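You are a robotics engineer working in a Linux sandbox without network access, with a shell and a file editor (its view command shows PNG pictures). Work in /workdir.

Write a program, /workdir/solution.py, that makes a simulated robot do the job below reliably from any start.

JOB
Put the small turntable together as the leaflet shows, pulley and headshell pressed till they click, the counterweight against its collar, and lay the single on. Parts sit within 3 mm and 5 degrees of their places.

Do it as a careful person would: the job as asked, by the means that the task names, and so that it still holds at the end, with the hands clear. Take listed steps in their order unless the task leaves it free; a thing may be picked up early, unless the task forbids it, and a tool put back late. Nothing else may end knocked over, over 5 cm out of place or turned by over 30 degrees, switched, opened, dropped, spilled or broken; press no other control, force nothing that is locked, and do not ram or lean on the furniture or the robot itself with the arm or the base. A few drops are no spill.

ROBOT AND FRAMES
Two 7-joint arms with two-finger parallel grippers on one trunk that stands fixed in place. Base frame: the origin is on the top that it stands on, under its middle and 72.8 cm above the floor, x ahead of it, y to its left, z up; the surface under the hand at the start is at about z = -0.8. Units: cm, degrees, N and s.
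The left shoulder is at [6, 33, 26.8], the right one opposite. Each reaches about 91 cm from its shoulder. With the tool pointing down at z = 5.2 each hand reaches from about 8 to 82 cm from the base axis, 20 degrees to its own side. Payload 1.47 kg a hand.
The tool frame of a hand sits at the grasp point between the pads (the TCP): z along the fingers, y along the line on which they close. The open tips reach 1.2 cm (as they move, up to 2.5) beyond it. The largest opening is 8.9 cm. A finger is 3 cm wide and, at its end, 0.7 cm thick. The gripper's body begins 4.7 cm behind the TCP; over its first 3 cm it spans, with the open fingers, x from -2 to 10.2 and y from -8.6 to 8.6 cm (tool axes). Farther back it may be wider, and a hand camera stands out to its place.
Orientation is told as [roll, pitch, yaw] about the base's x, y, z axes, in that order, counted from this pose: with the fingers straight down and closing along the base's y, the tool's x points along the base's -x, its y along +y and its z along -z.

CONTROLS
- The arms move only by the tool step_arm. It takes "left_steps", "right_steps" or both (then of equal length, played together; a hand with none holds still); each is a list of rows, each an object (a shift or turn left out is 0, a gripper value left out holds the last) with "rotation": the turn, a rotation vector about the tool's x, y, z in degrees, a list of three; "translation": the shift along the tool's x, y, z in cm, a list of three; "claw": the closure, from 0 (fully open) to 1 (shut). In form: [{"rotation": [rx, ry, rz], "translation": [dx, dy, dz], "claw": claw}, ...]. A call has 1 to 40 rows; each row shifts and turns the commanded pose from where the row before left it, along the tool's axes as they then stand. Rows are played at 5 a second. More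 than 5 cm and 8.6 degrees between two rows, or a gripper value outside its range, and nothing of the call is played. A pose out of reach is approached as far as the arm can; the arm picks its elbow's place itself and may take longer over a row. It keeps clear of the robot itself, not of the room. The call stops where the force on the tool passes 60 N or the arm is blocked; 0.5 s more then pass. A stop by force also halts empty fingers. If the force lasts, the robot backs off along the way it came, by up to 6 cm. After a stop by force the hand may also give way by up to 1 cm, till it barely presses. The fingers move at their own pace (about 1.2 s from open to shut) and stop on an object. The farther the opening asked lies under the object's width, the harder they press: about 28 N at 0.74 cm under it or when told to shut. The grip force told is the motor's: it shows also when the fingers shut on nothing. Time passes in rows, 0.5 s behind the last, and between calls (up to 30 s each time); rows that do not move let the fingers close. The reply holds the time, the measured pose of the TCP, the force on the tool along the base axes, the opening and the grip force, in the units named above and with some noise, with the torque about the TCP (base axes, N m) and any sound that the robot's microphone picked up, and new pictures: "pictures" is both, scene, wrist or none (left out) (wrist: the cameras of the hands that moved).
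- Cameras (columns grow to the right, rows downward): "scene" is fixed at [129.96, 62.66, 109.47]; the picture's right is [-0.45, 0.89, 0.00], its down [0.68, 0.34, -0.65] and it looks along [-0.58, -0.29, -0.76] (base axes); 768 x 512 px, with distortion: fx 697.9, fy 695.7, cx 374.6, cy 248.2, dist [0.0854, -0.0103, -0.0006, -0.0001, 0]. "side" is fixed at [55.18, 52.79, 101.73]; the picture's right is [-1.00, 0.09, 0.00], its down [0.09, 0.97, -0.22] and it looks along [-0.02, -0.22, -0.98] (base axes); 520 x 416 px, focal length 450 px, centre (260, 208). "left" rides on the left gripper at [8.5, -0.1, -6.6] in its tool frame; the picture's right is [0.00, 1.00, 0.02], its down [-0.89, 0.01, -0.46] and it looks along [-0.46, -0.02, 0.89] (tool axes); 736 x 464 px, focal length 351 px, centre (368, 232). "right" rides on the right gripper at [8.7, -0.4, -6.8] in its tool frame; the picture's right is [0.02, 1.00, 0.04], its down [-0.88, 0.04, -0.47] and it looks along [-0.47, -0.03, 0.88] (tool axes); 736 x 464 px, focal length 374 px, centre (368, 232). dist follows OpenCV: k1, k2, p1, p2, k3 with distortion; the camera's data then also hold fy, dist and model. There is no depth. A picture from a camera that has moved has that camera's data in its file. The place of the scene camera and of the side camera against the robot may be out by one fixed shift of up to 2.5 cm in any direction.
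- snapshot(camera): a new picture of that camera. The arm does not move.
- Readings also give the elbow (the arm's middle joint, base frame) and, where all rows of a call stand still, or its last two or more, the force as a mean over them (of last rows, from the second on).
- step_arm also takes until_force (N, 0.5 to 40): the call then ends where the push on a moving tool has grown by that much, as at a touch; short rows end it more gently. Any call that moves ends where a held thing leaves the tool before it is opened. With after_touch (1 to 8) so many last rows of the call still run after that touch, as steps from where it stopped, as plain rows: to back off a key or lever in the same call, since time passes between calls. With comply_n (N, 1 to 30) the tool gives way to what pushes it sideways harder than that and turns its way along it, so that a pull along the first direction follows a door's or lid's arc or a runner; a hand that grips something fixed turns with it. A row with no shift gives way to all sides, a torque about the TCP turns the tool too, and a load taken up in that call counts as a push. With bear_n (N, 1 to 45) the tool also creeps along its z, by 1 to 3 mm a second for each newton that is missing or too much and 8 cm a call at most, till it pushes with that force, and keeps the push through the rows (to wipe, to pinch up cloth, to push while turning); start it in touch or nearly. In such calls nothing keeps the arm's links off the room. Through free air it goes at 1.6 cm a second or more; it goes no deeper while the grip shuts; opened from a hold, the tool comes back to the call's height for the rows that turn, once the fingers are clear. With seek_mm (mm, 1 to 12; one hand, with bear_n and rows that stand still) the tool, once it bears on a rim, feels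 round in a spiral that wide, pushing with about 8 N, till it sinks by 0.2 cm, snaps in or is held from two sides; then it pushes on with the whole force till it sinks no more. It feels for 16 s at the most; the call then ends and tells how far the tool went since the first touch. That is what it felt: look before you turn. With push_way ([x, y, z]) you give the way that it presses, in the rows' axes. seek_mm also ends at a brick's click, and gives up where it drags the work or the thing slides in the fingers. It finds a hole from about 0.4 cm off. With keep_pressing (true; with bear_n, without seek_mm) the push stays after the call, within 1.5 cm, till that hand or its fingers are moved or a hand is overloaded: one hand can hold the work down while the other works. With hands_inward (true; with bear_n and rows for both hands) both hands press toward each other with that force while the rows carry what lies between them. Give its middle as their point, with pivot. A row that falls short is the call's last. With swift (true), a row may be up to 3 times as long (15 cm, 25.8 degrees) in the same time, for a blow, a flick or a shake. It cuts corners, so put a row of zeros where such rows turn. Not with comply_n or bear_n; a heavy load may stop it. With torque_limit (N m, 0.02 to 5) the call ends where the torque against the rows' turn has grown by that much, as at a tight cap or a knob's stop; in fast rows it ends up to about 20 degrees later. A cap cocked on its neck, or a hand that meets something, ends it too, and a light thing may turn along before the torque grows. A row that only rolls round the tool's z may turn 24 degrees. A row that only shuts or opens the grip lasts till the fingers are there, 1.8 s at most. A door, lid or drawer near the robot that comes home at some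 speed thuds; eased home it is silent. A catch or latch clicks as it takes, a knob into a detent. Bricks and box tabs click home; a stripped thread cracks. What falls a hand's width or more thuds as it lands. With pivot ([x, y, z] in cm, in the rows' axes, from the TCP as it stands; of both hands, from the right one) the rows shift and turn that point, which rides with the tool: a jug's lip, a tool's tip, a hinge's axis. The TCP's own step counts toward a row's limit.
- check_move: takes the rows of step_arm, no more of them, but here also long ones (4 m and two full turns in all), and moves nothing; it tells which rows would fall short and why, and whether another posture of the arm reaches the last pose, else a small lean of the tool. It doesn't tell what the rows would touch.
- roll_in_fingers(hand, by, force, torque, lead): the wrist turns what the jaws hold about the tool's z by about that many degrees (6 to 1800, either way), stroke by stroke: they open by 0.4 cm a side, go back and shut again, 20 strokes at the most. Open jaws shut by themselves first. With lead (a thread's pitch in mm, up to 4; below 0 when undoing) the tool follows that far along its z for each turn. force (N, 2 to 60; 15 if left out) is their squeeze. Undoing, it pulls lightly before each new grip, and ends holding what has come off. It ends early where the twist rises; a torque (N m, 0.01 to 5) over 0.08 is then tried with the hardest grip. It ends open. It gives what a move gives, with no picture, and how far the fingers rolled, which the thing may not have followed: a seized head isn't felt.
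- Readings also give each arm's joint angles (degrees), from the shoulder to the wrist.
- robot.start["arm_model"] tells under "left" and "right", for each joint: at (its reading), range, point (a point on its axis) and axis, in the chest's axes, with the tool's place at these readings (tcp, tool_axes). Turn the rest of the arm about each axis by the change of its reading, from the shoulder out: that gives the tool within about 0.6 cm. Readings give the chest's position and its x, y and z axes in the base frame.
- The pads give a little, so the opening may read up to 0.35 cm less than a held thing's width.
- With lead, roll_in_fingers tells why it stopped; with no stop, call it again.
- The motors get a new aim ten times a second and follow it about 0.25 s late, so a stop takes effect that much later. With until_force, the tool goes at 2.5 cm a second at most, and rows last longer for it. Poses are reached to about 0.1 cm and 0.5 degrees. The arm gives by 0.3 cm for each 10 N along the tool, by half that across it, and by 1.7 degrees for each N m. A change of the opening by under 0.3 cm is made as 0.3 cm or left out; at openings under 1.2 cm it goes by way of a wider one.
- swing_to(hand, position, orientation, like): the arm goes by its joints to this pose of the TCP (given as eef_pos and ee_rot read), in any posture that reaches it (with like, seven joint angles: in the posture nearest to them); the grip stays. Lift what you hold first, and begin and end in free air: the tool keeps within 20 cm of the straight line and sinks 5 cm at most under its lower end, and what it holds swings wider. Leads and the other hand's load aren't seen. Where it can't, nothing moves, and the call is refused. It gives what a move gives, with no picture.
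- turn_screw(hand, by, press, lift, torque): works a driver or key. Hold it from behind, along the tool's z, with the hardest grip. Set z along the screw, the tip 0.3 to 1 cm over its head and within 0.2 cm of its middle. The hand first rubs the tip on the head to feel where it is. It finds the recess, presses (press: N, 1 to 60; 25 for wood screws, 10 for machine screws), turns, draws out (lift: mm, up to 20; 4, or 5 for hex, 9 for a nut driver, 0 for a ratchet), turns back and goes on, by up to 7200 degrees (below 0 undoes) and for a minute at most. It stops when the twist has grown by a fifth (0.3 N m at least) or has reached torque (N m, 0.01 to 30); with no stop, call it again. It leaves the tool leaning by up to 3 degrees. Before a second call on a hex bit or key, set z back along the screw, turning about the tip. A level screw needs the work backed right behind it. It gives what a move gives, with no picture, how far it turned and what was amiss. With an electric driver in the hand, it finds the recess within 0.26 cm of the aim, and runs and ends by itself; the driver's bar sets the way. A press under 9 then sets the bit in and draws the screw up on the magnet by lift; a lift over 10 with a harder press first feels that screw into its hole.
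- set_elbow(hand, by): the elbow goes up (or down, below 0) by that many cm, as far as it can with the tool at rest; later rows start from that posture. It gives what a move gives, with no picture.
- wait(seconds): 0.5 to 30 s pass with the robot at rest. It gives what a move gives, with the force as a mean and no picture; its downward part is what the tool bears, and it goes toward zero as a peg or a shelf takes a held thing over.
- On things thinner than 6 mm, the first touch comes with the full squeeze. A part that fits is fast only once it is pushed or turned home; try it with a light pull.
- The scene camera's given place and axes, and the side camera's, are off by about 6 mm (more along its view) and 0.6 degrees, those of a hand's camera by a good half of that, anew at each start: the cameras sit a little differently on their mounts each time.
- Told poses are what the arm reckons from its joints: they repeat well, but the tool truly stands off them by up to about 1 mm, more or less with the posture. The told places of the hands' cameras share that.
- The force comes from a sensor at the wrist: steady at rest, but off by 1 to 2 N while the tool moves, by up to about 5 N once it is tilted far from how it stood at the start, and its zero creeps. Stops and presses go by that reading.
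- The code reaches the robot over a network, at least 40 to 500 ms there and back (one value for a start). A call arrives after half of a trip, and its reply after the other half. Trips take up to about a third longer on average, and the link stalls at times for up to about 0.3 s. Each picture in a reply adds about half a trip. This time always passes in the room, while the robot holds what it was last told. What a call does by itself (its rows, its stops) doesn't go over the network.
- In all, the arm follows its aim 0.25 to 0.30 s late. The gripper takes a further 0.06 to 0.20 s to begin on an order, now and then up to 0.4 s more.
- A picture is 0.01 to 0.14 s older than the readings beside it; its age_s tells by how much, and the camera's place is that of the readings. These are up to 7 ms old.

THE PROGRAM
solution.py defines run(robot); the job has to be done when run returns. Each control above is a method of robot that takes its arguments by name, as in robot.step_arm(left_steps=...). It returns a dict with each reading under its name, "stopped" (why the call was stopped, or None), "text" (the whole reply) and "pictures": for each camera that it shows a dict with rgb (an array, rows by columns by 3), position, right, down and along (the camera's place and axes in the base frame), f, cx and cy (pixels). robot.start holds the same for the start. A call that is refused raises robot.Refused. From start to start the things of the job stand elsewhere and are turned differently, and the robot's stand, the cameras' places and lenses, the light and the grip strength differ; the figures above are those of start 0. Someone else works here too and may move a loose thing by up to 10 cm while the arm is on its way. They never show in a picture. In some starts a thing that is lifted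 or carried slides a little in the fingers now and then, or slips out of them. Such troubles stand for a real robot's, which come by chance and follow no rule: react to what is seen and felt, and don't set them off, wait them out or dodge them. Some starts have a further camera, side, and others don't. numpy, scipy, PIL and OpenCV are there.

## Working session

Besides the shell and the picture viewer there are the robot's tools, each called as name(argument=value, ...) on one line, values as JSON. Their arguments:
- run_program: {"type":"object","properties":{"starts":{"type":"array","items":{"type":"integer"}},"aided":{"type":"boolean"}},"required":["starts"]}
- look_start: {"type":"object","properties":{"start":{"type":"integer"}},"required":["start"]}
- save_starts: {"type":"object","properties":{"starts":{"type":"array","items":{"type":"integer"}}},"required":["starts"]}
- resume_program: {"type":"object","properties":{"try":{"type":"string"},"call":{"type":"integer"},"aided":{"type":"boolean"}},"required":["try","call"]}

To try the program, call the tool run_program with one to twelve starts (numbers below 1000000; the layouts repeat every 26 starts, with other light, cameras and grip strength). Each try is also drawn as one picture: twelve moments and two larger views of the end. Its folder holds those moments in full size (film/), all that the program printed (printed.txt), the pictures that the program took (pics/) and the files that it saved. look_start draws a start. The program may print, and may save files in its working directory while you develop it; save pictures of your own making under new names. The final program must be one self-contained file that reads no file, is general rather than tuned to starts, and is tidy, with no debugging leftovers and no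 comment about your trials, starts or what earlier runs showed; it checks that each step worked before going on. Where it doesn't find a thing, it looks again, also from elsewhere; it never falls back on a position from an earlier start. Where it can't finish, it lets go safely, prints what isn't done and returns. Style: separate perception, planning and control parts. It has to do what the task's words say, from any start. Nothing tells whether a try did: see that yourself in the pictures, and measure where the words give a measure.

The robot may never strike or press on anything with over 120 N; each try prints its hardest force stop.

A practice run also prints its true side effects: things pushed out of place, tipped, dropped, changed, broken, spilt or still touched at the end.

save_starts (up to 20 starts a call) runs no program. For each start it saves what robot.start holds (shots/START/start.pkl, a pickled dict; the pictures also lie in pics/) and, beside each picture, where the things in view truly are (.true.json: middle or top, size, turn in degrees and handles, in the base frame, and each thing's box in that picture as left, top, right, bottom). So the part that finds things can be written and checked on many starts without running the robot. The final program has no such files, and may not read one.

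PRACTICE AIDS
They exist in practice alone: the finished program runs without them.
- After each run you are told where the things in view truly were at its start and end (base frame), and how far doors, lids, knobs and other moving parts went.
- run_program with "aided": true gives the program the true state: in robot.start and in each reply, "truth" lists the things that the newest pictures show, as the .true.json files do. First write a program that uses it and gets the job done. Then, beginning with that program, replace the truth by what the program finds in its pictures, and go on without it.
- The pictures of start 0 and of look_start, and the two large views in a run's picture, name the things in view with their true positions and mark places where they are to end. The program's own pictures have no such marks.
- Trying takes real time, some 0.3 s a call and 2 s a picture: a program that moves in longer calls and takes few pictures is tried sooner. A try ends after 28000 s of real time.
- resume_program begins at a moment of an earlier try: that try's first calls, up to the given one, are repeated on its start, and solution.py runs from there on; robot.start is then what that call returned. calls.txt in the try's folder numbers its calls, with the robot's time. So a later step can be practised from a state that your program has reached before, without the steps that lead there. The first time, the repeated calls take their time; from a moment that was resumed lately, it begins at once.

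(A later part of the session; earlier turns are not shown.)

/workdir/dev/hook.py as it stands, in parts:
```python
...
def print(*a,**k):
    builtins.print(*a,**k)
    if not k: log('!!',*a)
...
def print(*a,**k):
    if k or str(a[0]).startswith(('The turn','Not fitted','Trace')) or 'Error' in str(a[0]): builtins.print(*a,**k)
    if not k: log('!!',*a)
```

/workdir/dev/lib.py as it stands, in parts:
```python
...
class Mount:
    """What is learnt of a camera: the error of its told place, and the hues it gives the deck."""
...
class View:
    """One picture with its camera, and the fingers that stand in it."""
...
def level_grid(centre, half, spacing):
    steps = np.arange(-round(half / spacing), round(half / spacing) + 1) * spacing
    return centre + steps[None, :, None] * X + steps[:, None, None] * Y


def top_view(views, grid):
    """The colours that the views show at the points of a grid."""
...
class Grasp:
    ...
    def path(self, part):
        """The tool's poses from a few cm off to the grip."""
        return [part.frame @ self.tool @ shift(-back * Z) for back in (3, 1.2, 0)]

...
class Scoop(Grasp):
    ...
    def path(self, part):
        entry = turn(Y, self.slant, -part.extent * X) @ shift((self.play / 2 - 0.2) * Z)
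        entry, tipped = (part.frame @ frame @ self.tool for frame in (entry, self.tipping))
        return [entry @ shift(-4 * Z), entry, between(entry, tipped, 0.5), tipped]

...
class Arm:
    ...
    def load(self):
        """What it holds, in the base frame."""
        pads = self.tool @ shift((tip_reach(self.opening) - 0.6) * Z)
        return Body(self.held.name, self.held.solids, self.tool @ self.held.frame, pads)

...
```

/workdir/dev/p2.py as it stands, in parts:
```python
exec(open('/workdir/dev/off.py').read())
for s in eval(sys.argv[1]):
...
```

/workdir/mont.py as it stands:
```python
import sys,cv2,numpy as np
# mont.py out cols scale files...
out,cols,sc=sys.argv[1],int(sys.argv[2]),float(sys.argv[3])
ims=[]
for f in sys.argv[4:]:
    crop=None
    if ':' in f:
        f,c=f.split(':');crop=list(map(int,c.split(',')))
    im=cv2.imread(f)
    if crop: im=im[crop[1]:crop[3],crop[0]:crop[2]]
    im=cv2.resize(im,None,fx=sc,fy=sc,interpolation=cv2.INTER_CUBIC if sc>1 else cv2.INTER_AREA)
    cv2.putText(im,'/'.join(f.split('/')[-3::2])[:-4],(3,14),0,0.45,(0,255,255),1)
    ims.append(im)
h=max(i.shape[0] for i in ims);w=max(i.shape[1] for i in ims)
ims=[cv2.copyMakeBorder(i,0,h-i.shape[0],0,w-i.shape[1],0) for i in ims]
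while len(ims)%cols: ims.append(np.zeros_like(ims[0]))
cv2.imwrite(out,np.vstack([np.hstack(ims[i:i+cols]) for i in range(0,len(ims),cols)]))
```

```bash
cd /workdir && python3 mont.py /tmp/m.png 3 0.85 runs/074_start582/pics/123_left.png runs/075_start582/pics/126_left.png runs/074_start582/pics/264_left.png runs/073_start556/pics/138_left.png runs/073_start556/pics/149_left.png runs/073_start556/pics/156_left.png; ls runs/073_start556/pics | grep png | sed -n 20,36p | tr '\n' ' '; cat runs/073_start556/printed.txt
```

```text
059_left.png 072_left.png 094_left.png 097_left.png 106_left.png 108_left.png 121_left.png 124_left.png 128_left.png 136_left.png 138_left.png 149_left.png 152_right.png 156_left.png 158_left.png 160_left.png 166_left.png hub: it does not sit
tone arm: it slipped out of the fingers
The turntable is put together.
```

View /tmp/m.png

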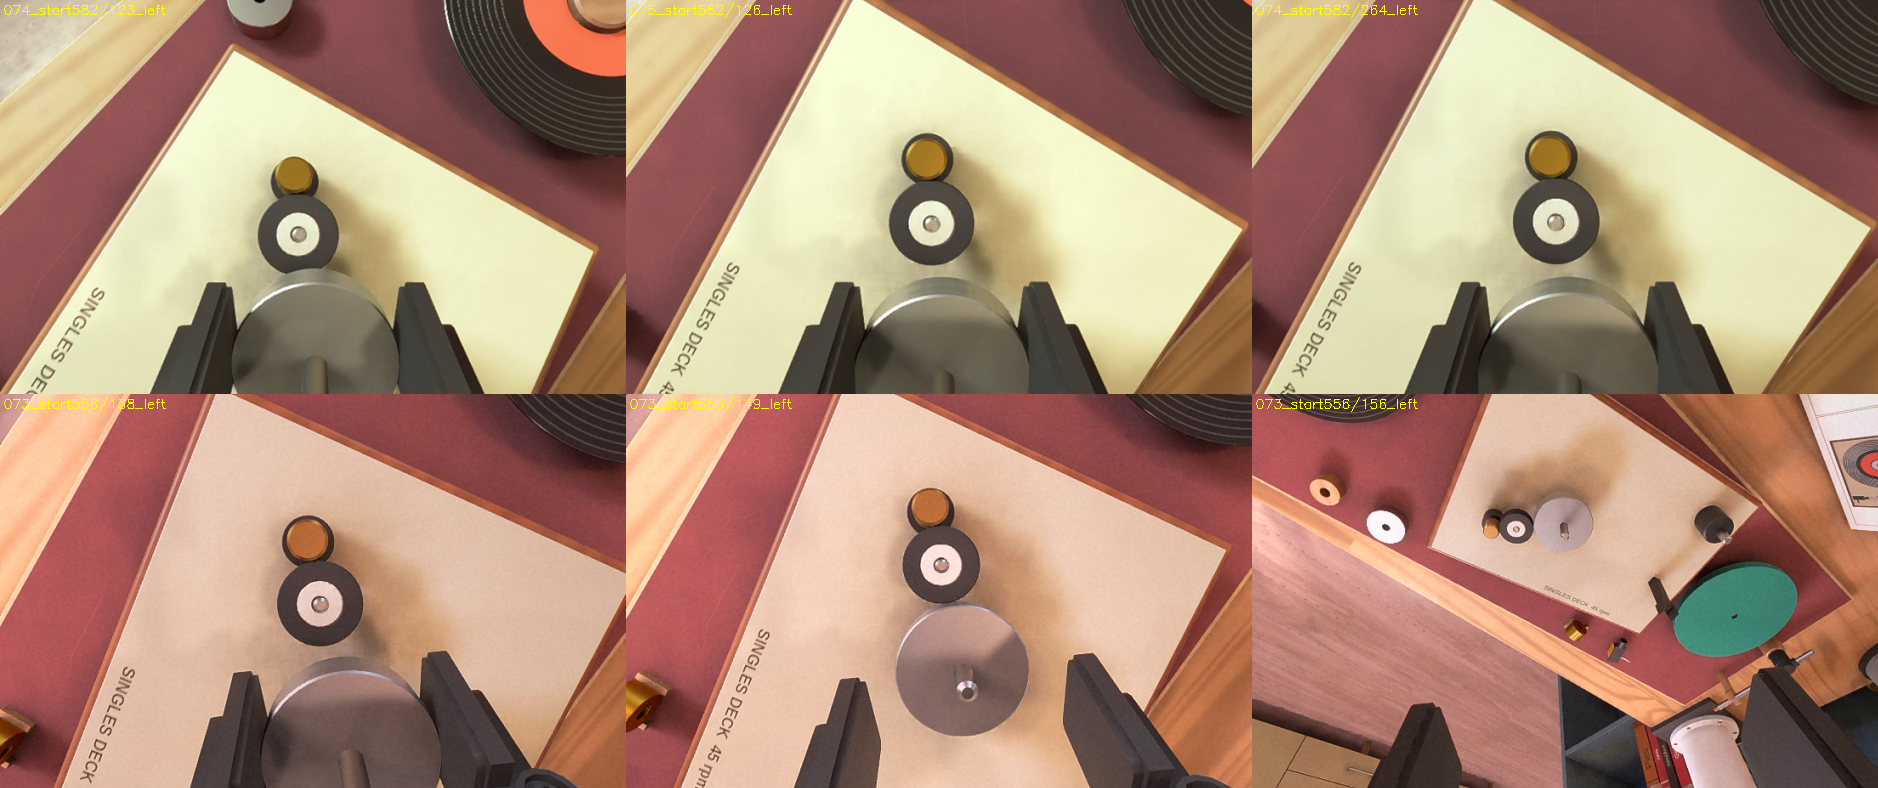

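```bash
cd /workdir && P=runs/074_start588/pics; ls $P | grep png | tr '\n' ' '; grep -n wait runs/074_start588/calls.txt; sed -n 22,60p runs/074_start588/calls.txt | tr '\n' ';'; python3 mont.py /tmp/m.png 3 0.85 $(ls $P/*_right.png | sed -n '2,4p;10,12p')
```

```text
000_left.png 000_right.png 000_scene.png 000_side.png 001_scene.png 002_left.png 003_side.png 010_left.png 012_left.png 015_left.png 017_left.png 022_left.png 024_left.png 027_left.png 029_left.png 032_right.png 036_left.png 039_left.png 062_left.png 067_left.png 069_left.png 074_left.png 078_left.png 088_left.png 090_left.png 100_left.png 104_left.png 122_left.png 124_right.png 127_left.png 129_left.png 132_left.png 136_left.png 139_left.png 149_left.png 151_left.png 160_left.png 164_left.png 166_right.png 169_left.png 171_left.png 174_left.png 178_left.png 181_left.png 189_left.png 191_left.png 200_left.png 204_left.png 207_left.png 217_right.png 219_right.png 221_right.png 226_right.png 230_right.png 239_left.png 242_left.png 250_left.png 252_left.png 263_left.png 266_left.png 268_right.png 272_left.png 274_left.png 276_left.png 278_left.png 280_left.png 282_left.png 285_left.png 288_left.png 290_left.png 292_left.png 294_left.png 297_left.png 300_left.png 308_left.png 310_left.png 324_left.png 327_left.png 330_left.png 338_left.png 340_left.png 381_left.png 385_left.png 388_left.png 396_left.png 398_left.png 404_left.png 408_left.png 411_left.png 418_right.png 420_right.png 422_right.png 430_right.png 434_right.png 438_left.png 440_left.png 442_left.png 102:102 198.2 s wait
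139:139 269.0 s wait
233:233 441.1 s wait
22 31.1 s snapshot;23 33.6 s step_arm;24 33.7 s snapshot;25 60.3 s swing_to;26 60.4 s snapshot;27 64.8 s step_arm;28 67.1 s step_arm;29 67.2 s snapshot;30 68.5 s step_arm;31 70.2 s step_arm;32 70.2 s snapshot;33 71.3 s step_arm;34 73.9 s step_arm;35 75.3 s step_arm;36 76.5 s step_arm;37 78.5 s step_arm;38 83.9 s step_arm;39 85.3 s swing_to;40 86.9 s step_arm;41 88.1 s swing_to;42 89.5 s step_arm;43 92.3 s step_arm;44 93.5 s step_arm;45 95.5 s step_arm;46 98.5 s step_arm;47 99.9 s swing_to;48 101.3 s step_arm;49 103.1 s step_arm;50 103.2 s snapshot;51 105.5 s step_arm;52 106.8 s swing_to;53 108.0 s step_arm;54 108.1 s snapshot;55 110.8 s step_arm;56 110.9 s snapshot;57 119.0 s step_arm;58 122.8 s step_arm;59 124.0 s swing_to;60 124.1 s snapshot;
```

View /tmp/m.png

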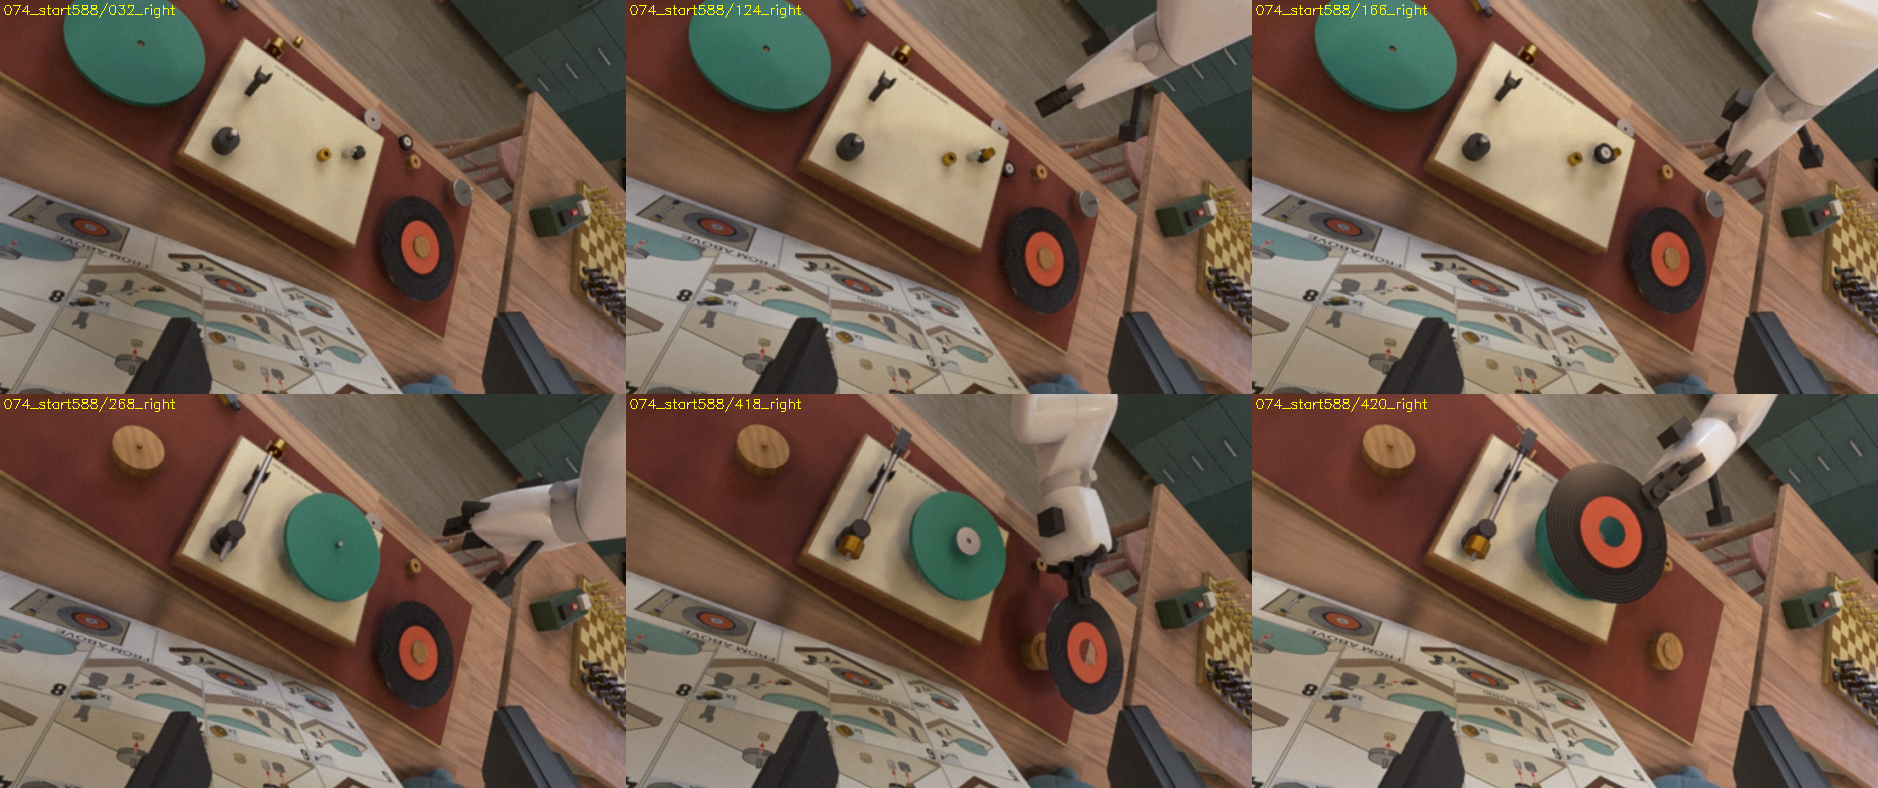

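```bash
cd /workdir && P=runs/074_start588/pics; sed -n 60,104p runs/074_start588/calls.txt | tr '\n' ';'; cat > /tmp/tv.py <<'E'
import sys;sys.path.insert(0,'/workdir/dev')
from lib import *
import json
from PIL import Image
P=sys.argv[1];T=[]
for n in sys.argv[2:]:
    p=json.load(open(f'{P}/{n}.json'));p['rgb']=np.array(Image.open(f'{P}/{n}.png'))
    v=View(p,Mount());g=level_grid(np.array([66,22,.4]),18,.08)
    im=np.ascontiguousarray(top_view([v],g)[::-1].astype(np.uint8))
    for y in (30,): r=int((40-y)/.08);cv2.line(im,(0,r),(450,r),(0,255,255),1)
    cv2.putText(im,n,(5,15),0,.5,(255,255,0));T.append(im)
while len(T)%4:T.append(T[0]*0)
Image.fromarray(np.vstack([np.hstack(T[i:i+4]) for i in range(0,len(T),4)])).save('/tmp/m.png')
E
python3 /tmp/tv.py $P 024_left 062_left 069_left 088_left 090_left 100_left 104_left 122_left
```

```text
60 124.1 s snapshot;61 125.2 s step_arm;62 126.7 s step_arm;63 126.7 s snapshot;64 127.8 s step_arm;65 128.6 s step_arm;66 129.4 s step_arm;67 132.0 s step_arm;68 133.2 s step_arm;69 134.4 s step_arm;70 136.4 s step_arm;71 139.4 s step_arm;72 139.5 s snapshot;73 141.4 s step_arm;74 141.4 s snapshot;75 143.1 s step_arm;76 143.9 s step_arm;77 144.7 s step_arm;78 145.9 s step_arm;79 148.2 s step_arm;80 165.8 s step_arm;81 167.1 s step_arm;82 167.2 s snapshot;83 168.3 s step_arm;84 169.5 s step_arm;85 171.5 s step_arm;86 171.6 s snapshot;87 173.1 s step_arm;88 175.4 s step_arm;89 176.6 s step_arm;90 180.0 s step_arm;91 180.8 s step_arm;92 181.6 s step_arm;93 182.4 s step_arm;94 183.2 s step_arm;95 184.0 s step_arm;96 184.8 s step_arm;97 185.6 s step_arm;98 188.0 s step_arm;99 193.2 s step_arm;100 195.4 s step_arm;101 195.5 s snapshot;102 198.2 s wait;103 198.3 s snapshot;104 200.8 s step_arm;
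```

View /tmp/m.png

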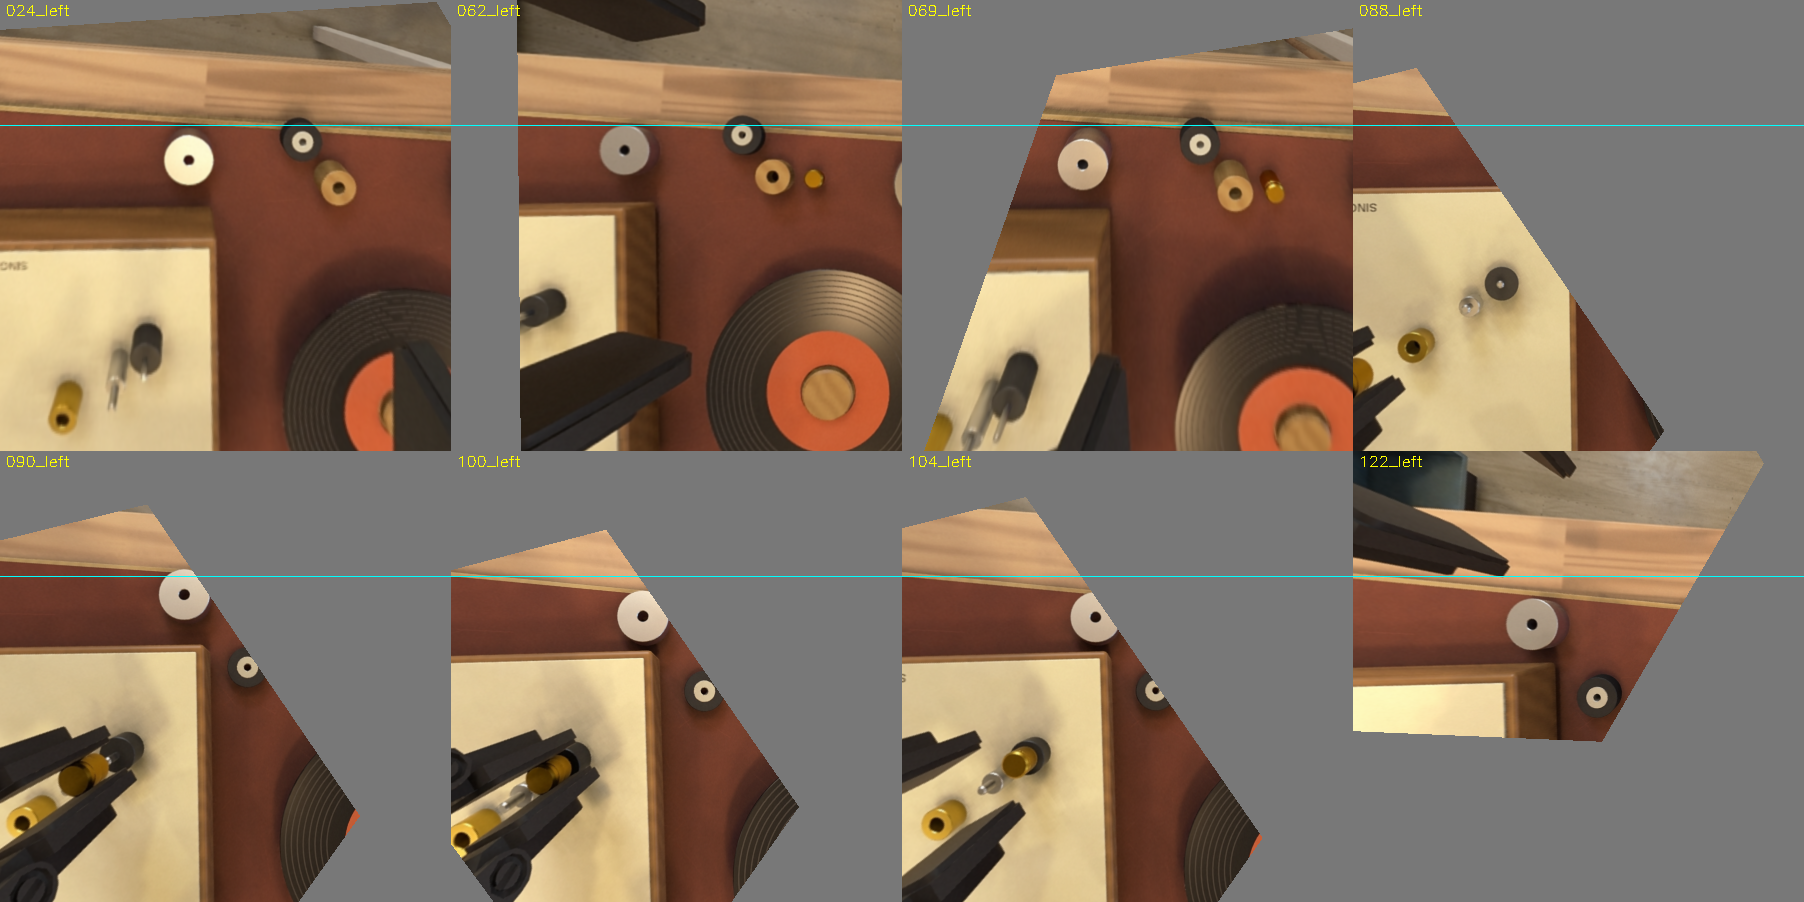

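```bash
cd /workdir && grep -h "seek_mm" runs/*/log.txt | wc -l; for f in runs/*/log.txt; do grep -B3 -A3 "seek_mm" $f | grep -E "seek_mm|to_go" | sed -e 's/.*w[0-9.]* q\[[^]]*\]/SEEK/' -e 's/to_go: //' | tr '\n' ' ' | cut -c1-420 | sed "s|^|$(dirname $f | cut -d/ -f2): |"; [ -n "$(grep seek_mm $f)" ] && echo; done 2>/dev/null | grep . | tail -32
```

```text
280
054_start103: 1.03  SEEK the left tool went since the first touch: [-0.07, -0.01, -1.03] | stopped in row 5 (left hand): it sank and bears again, or is held from two sides; the commanded pose is now the measured one -0.01  -0.01  1.34  SEEK the left tool went since the first touch: [-0.27, 0.0, 0.0] | stopped in row 5 (left hand): it sank and bears again, or is held from two sides; the commanded pose is now the measured one 0.15  
054_start25: 1.09  SEEK the left tool went since the first touch: [-0.07, 0.06, -1.08] | stopped in row 5 (left hand): it sank and bears again, or is held from two sides; the commanded pose is now the measured one 0.01  0.01  
054_start51: 0.91  SEEK the left tool went since the first touch: [-0.07, 0.05, -0.81] | stopped in row 5 (left hand): it sank and bears again, or is held from two sides; the commanded pose is now the measured one 0.10  0.10  1.07  SEEK the left tool went since the first touch: [-0.09, 0.02, -1.08] | stopped in row 5 (left hand): it sank and bears again, or is held from two sides; the commanded pose is now the measured one 0.00  
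054_start77: 0.99  SEEK the left tool went since the first touch: [-0.1, 0.05, -1.05] | stopped in row 5 (left hand): it sank and bears again, or is held from two sides; the commanded pose is now the measured one -0.09  -0.09  SEEK the left tool went since the first touch: [-0.47, -0.74, -0.04] -0.13  -0.12  
061_start312: 1.11  SEEK the left tool went since the first touch: [-0.17, 0.04, -1.1] | stopped in row 5 (left hand): it sank and bears again, or is held from two sides; the commanded pose is now the measured one -0.00  -0.01  1.42  SEEK the left tool went since the first touch: [-0.08, 0.03, -1.29] | stopped in row 5 (left hand): it sank and bears again, or is held from two sides; the commanded pose is now the measured one 0.09 
061_start317: 0.81  SEEK the left tool went since the first touch: [-0.04, 0.01, -0.1] | heard: snap | stopped in row 5 (left hand): it sank and bears again, or is held from two sides; the commanded pose is now the measured one -0.05  -0.05  1.02  SEEK the left tool went since the first touch: [-0.05, -0.03, -1.02] | stopped in row 5 (left hand): it sank and bears again, or is held from two sides; the commanded pose is now the mea
061_start326: 0.88  SEEK the left tool went since the first touch: [-0.06, -0.01, -0.86] | stopped in row 5 (left hand): it sank and bears again, or is held from two sides; the commanded pose is now the measured one 0.03  0.02  0.99  SEEK the left tool went since the first touch: [-0.11, 0.01, -1.05] | stopped in row 5 (left hand): it sank and bears again, or is held from two sides; the commanded pose is now the measured one -0.06
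061_start332: 0.91  SEEK the left tool went since the first touch: [-0.08, -0.01, -0.87] | stopped in row 5 (left hand): it sank and bears again, or is held from two sides; the commanded pose is now the measured one 0.04  0.03  1.00  SEEK the left tool went since the first touch: [-0.1, 0.01, -1.08] | stopped in row 5 (left hand): it sank and bears again, or is held from two sides; the commanded pose is now the measured one -0.09 
063_start403: 0.87  SEEK the left tool went since the first touch: [-0.06, 0.03, -0.82] | stopped in row 5 (left hand): it sank and bears again, or is held from two sides; the commanded pose is now the measured one 0.03  0.03  1.05  SEEK the left tool went since the first touch: [-0.1, 0.0, -1.04] | stopped in row 5 (left hand): it sank and bears again, or is held from two sides; the commanded pose is now the measured one -0.02  -
063_start441: 0.94  SEEK the left tool went since the first touch: [-0.29, 0.22, -0.88] | stopped in row 5 (left hand): it sank and bears again, or is held from two sides; the commanded pose is now the measured one 0.06  0.06  1.01  SEEK the left tool went since the first touch: [-0.13, 0.28, -1.09] | stopped in row 5 (left hand): it sank and bears again, or is held from two sides; the commanded pose is now the measured one -0.09 
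065_start468: 1.09  SEEK the left tool went since the first touch: [-0.1, 0.09, -1.07] | stopped in row 5 (left hand): it sank and bears again, or is held from two sides; the commanded pose is now the measured one 0.01  0.01  
065_start470: 0.87  SEEK the left tool went since the first touch: [-0.08, -0.01, -0.85] | stopped in row 5 (left hand): it sank and bears again, or is held from two sides; the commanded pose is now the measured one 0.03  0.03  1.03  SEEK the left tool went since the first touch: [-0.08, 0.0, -1.05] | stopped in row 5 (left hand): it sank and bears again, or is held from two sides; the commanded pose is now the measured one -0.00 
065_start480: 0.93  SEEK the left tool went since the first touch: [-0.08, 0.04, -0.82] | stopped in row 5 (left hand): it sank and bears again, or is held from two sides; the commanded pose is now the measured one 0.07  0.07  1.07  SEEK the left tool went since the first touch: [-0.22, -0.14, -1.12] | stopped in row 5 (left hand): it sank and bears again, or is held from two sides; the commanded pose is now the measured one -0.06
065_start481: 0.98  SEEK the left tool went since the first touch: [-0.14, -0.03, -0.89] | stopped in row 5 (left hand): it sank and bears again, or is held from two sides; the commanded pose is now the measured one 0.10  0.10  
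066_start480: 1.82  SEEK the left tool went since the first touch: [-0.1, 0.1, -0.13] -0.11  -0.12  
067_start471: 0.88  SEEK the left tool went since the first touch: [-0.35, -0.07, -0.77] | stopped in row 5 (left hand): it sank and bears again, or is held from two sides; the commanded pose is now the measured one 0.09  0.09  1.00  SEEK the left tool went since the first touch: [-0.11, 0.04, -1.07] | stopped in row 5 (left hand): it sank and bears again, or is held from two sides; the commanded pose is now the measured one -0.08
067_start473: 1.07  SEEK the left tool went since the first touch: [-0.08, -0.01, -1.06] | stopped in row 5 (left hand): it sank and bears again, or is held from two sides; the commanded pose is now the measured one -0.02  -0.02  1.82  SEEK the left tool went since the first touch: [-0.19, -0.01, -0.73] | stopped in row 5 (left hand): it sank and bears again, or is held from two sides; the commanded pose is now the measured one 1.
067_start475: 0.91  SEEK the left tool went since the first touch: [-0.2, -0.06, -0.84] | stopped in row 5 (left hand): it sank and bears again, or is held from two sides; the commanded pose is now the measured one 0.07  0.07  1.11  SEEK the left tool went since the first touch: [-0.15, -0.02, -1.1] | stopped in row 5 (left hand): it sank and bears again, or is held from two sides; the commanded pose is now the measured one 0.01  
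067_start477: 1.42  SEEK the left tool went since the first touch: [-0.03, 0.01, -1.29] | stopped in row 5 (left hand): it sank and bears again, or is held from two sides; the commanded pose is now the measured one 0.13  0.13  
067_start483: 1.07  SEEK the left tool went since the first touch: [-0.1, 0.01, -1.06] | stopped in row 5 (left hand): it sank and bears again, or is held from two sides; the commanded pose is now the measured one -0.00  -0.00  SEEK the left tool went since the first touch: [-0.42, -0.09, 0.01] | stopped in row 5 (left hand): it sank and bears again, or is held from two sides; the commanded pose is now the measured one 0.02  0.02 
067_start486: 0.93  SEEK the left tool went since the first touch: [-0.06, -0.02, -0.84] | stopped in row 5 (left hand): it sank and bears again, or is held from two sides; the commanded pose is now the measured one 0.10  0.10  1.04  SEEK the left tool went since the first touch: [-0.16, 0.02, -1.09] | stopped in row 5 (left hand): it sank and bears again, or is held from two sides; the commanded pose is now the measured one -0.04
067_start488: 0.89  SEEK the left tool went since the first touch: [-0.07, 0.01, -0.81] | stopped in row 5 (left hand): it sank and bears again, or is held from two sides; the commanded pose is now the measured one 0.07  0.07  0.98  SEEK the left tool went since the first touch: [-0.11, -0.04, 0.01] | stopped in row 5 (left hand): it sank and bears again, or is held from two sides; the commanded pose is now the measured one -0.02 
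067_start491: 0.88  SEEK the left tool went since the first touch: [-0.13, -0.04, -0.97] | heard: snap | stopped in row 5 (left hand): it sank and bears again, or is held from two sides; the commanded pose is now the measured one -0.10  -0.10  1.01  SEEK the left tool went since the first touch: [-0.08, 0.0, -1.03] | stopped in row 5 (left hand): it sank and bears again, or is held from two sides; the commanded pose is now the mea
069_start495: 0.92  SEEK the left tool went since the first touch: [-0.16, 0.06, -0.8] | stopped in row 5 (left hand): it sank and bears again, or is held from two sides; the commanded pose is now the measured one 0.12  -0.04  1.05  SEEK the left tool went since the first touch: [-0.22, -0.07, -1.1] | stopped in row 5 (left hand): it sank and bears again, or is held from two sides; the commanded pose is now the measured one -0.05 
069_start498: 1.03  SEEK the left tool went since the first touch: [-0.16, -0.05, -1.1] | stopped in row 5 (left hand): it sank and bears again, or is held from two sides; the commanded pose is now the measured one -0.05  -0.05  1.40  SEEK the left tool went since the first touch: [-0.1, 0.02, -1.33] | stopped in row 5 (left hand): it sank and bears again, or is held from two sides; the commanded pose is now the measured one 0.05 
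069_start502: 1.01  SEEK the left tool went since the first touch: [-0.08, 0.0, -1.03] | stopped in row 5 (left hand): it sank and bears again, or is held from two sides; the commanded pose is now the measured one -0.01  -0.01  
069_start505: 0.80  SEEK the left tool went since the first touch: [-0.15, 0.06, -0.1] | stopped in row 5 (left hand): it sank and bears again, or is held from two sides; the commanded pose is now the measured one 0.07  0.06  1.03  SEEK the left tool went since the first touch: [-0.09, -0.05, -1.04] | stopped in row 5 (left hand): it sank and bears again, or is held from two sides; the commanded pose is now the measured one 0.01  
069_start508: 0.92  SEEK the left tool went since the first touch: [-0.24, 0.1, -0.89] | stopped in row 5 (left hand): it sank and bears again, or is held from two sides; the commanded pose is now the measured one 0.04  0.04  0.98  SEEK the left tool went since the first touch: [-0.08, 0.04, -1.03] | stopped in row 5 (left hand): it sank and bears again, or is held from two sides; the commanded pose is now the measured one -0.02  
069_start511: 0.81  SEEK the left tool went since the first touch: [-0.01, 0.0, -0.13] | heard: snap | stopped in row 5 (left hand): it sank and bears again, or is held from two sides; the commanded pose is now the measured one -0.08  -0.08  1.01  SEEK the left tool went since the first touch: [-0.15, -0.02, 0.01] | stopped in row 5 (left hand): it sank and bears again, or is held from two sides; the commanded pose is now the meas
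069_start516: 1.06  SEEK the left tool went since the first touch: [-0.1, 0.01, -1.07] | stopped in row 5 (left hand): it sank and bears again, or is held from two sides; the commanded pose is now the measured one -0.01  -0.01  
075_start556: 0.95  SEEK the left tool went since the first touch: [-0.1, 0.02, -0.84] | stopped in row 5 (left hand): it sank and bears again, or is held from two sides; the commanded pose is now the measured one 0.12  0.13  
075_start582: 1.00  SEEK the left tool went since the first touch: [-0.07, -0.03, -1.06] | stopped in row 5 (left hand): it sank and bears again, or is held from two sides; the commanded pose is now the measured one -0.08  -0.08  
```

```bash
cd /workdir && python3 - <<'E'
import glob
n=0
for f in sorted(glob.glob('runs/0[5-7]*/calls.txt')):
    r=f.split('/')[1]
    if r[:3] not in ('057','058','060','062','068','073','074'): continue
    n+=1
    L=[l.split() for l in open(f)]
    t=[float(l[1]) for l in L]
    long=[(int(L[i][0]),round(t[i]-t[i-1])) for i in range(3,len(L)) if t[i]-t[i-1]>14 and all(L[j][3]=='step_arm' for j in (i,i-1,i-2))]
    if long: print(r,long)
print(n)
E
```

```text
057_start313 [(222, 19)]
057_start314 [(246, 24)]
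057_start315 [(241, 15)]
057_start316 [(164, 18), (231, 19)]
057_start318 [(229, 19)]
057_start319 [(222, 19)]
057_start337 [(167, 18)]
058_start323 [(222, 18)]
058_start324 [(230, 23)]
058_start327 [(117, 18), (238, 18)]
058_start328 [(301, 20)]
058_start329 [(206, 20)]
058_start330 [(225, 20)]
060_start332 [(186, 18), (246, 18), (309, 16)]
060_start335 [(221, 18)]
060_start354 [(272, 17)]
062_start419 [(243, 18)]
062_start433 [(246, 20)]
068_start526 [(262, 15)]
068_start532 [(198, 27), (236, 14)]
068_start543 [(219, 15)]
073_start547 [(225, 17)]
073_start548 [(252, 21)]
073_start550 [(263, 21)]
073_start553 [(226, 20)]
073_start554 [(247, 15)]
073_start557 [(213, 17)]
073_start563 [(223, 19)]
074_start576 [(226, 23)]
074_start582 [(110, 17), (112, 17), (129, 17), (131, 17)]
074_start584 [(213, 23)]
074_start586 [(48, 16), (164, 18)]
074_start588 [(80, 18), (313, 19)]
074_start590 [(216, 19)]
074_start592 [(251, 19)]
074_start594 [(241, 20)]
74
```

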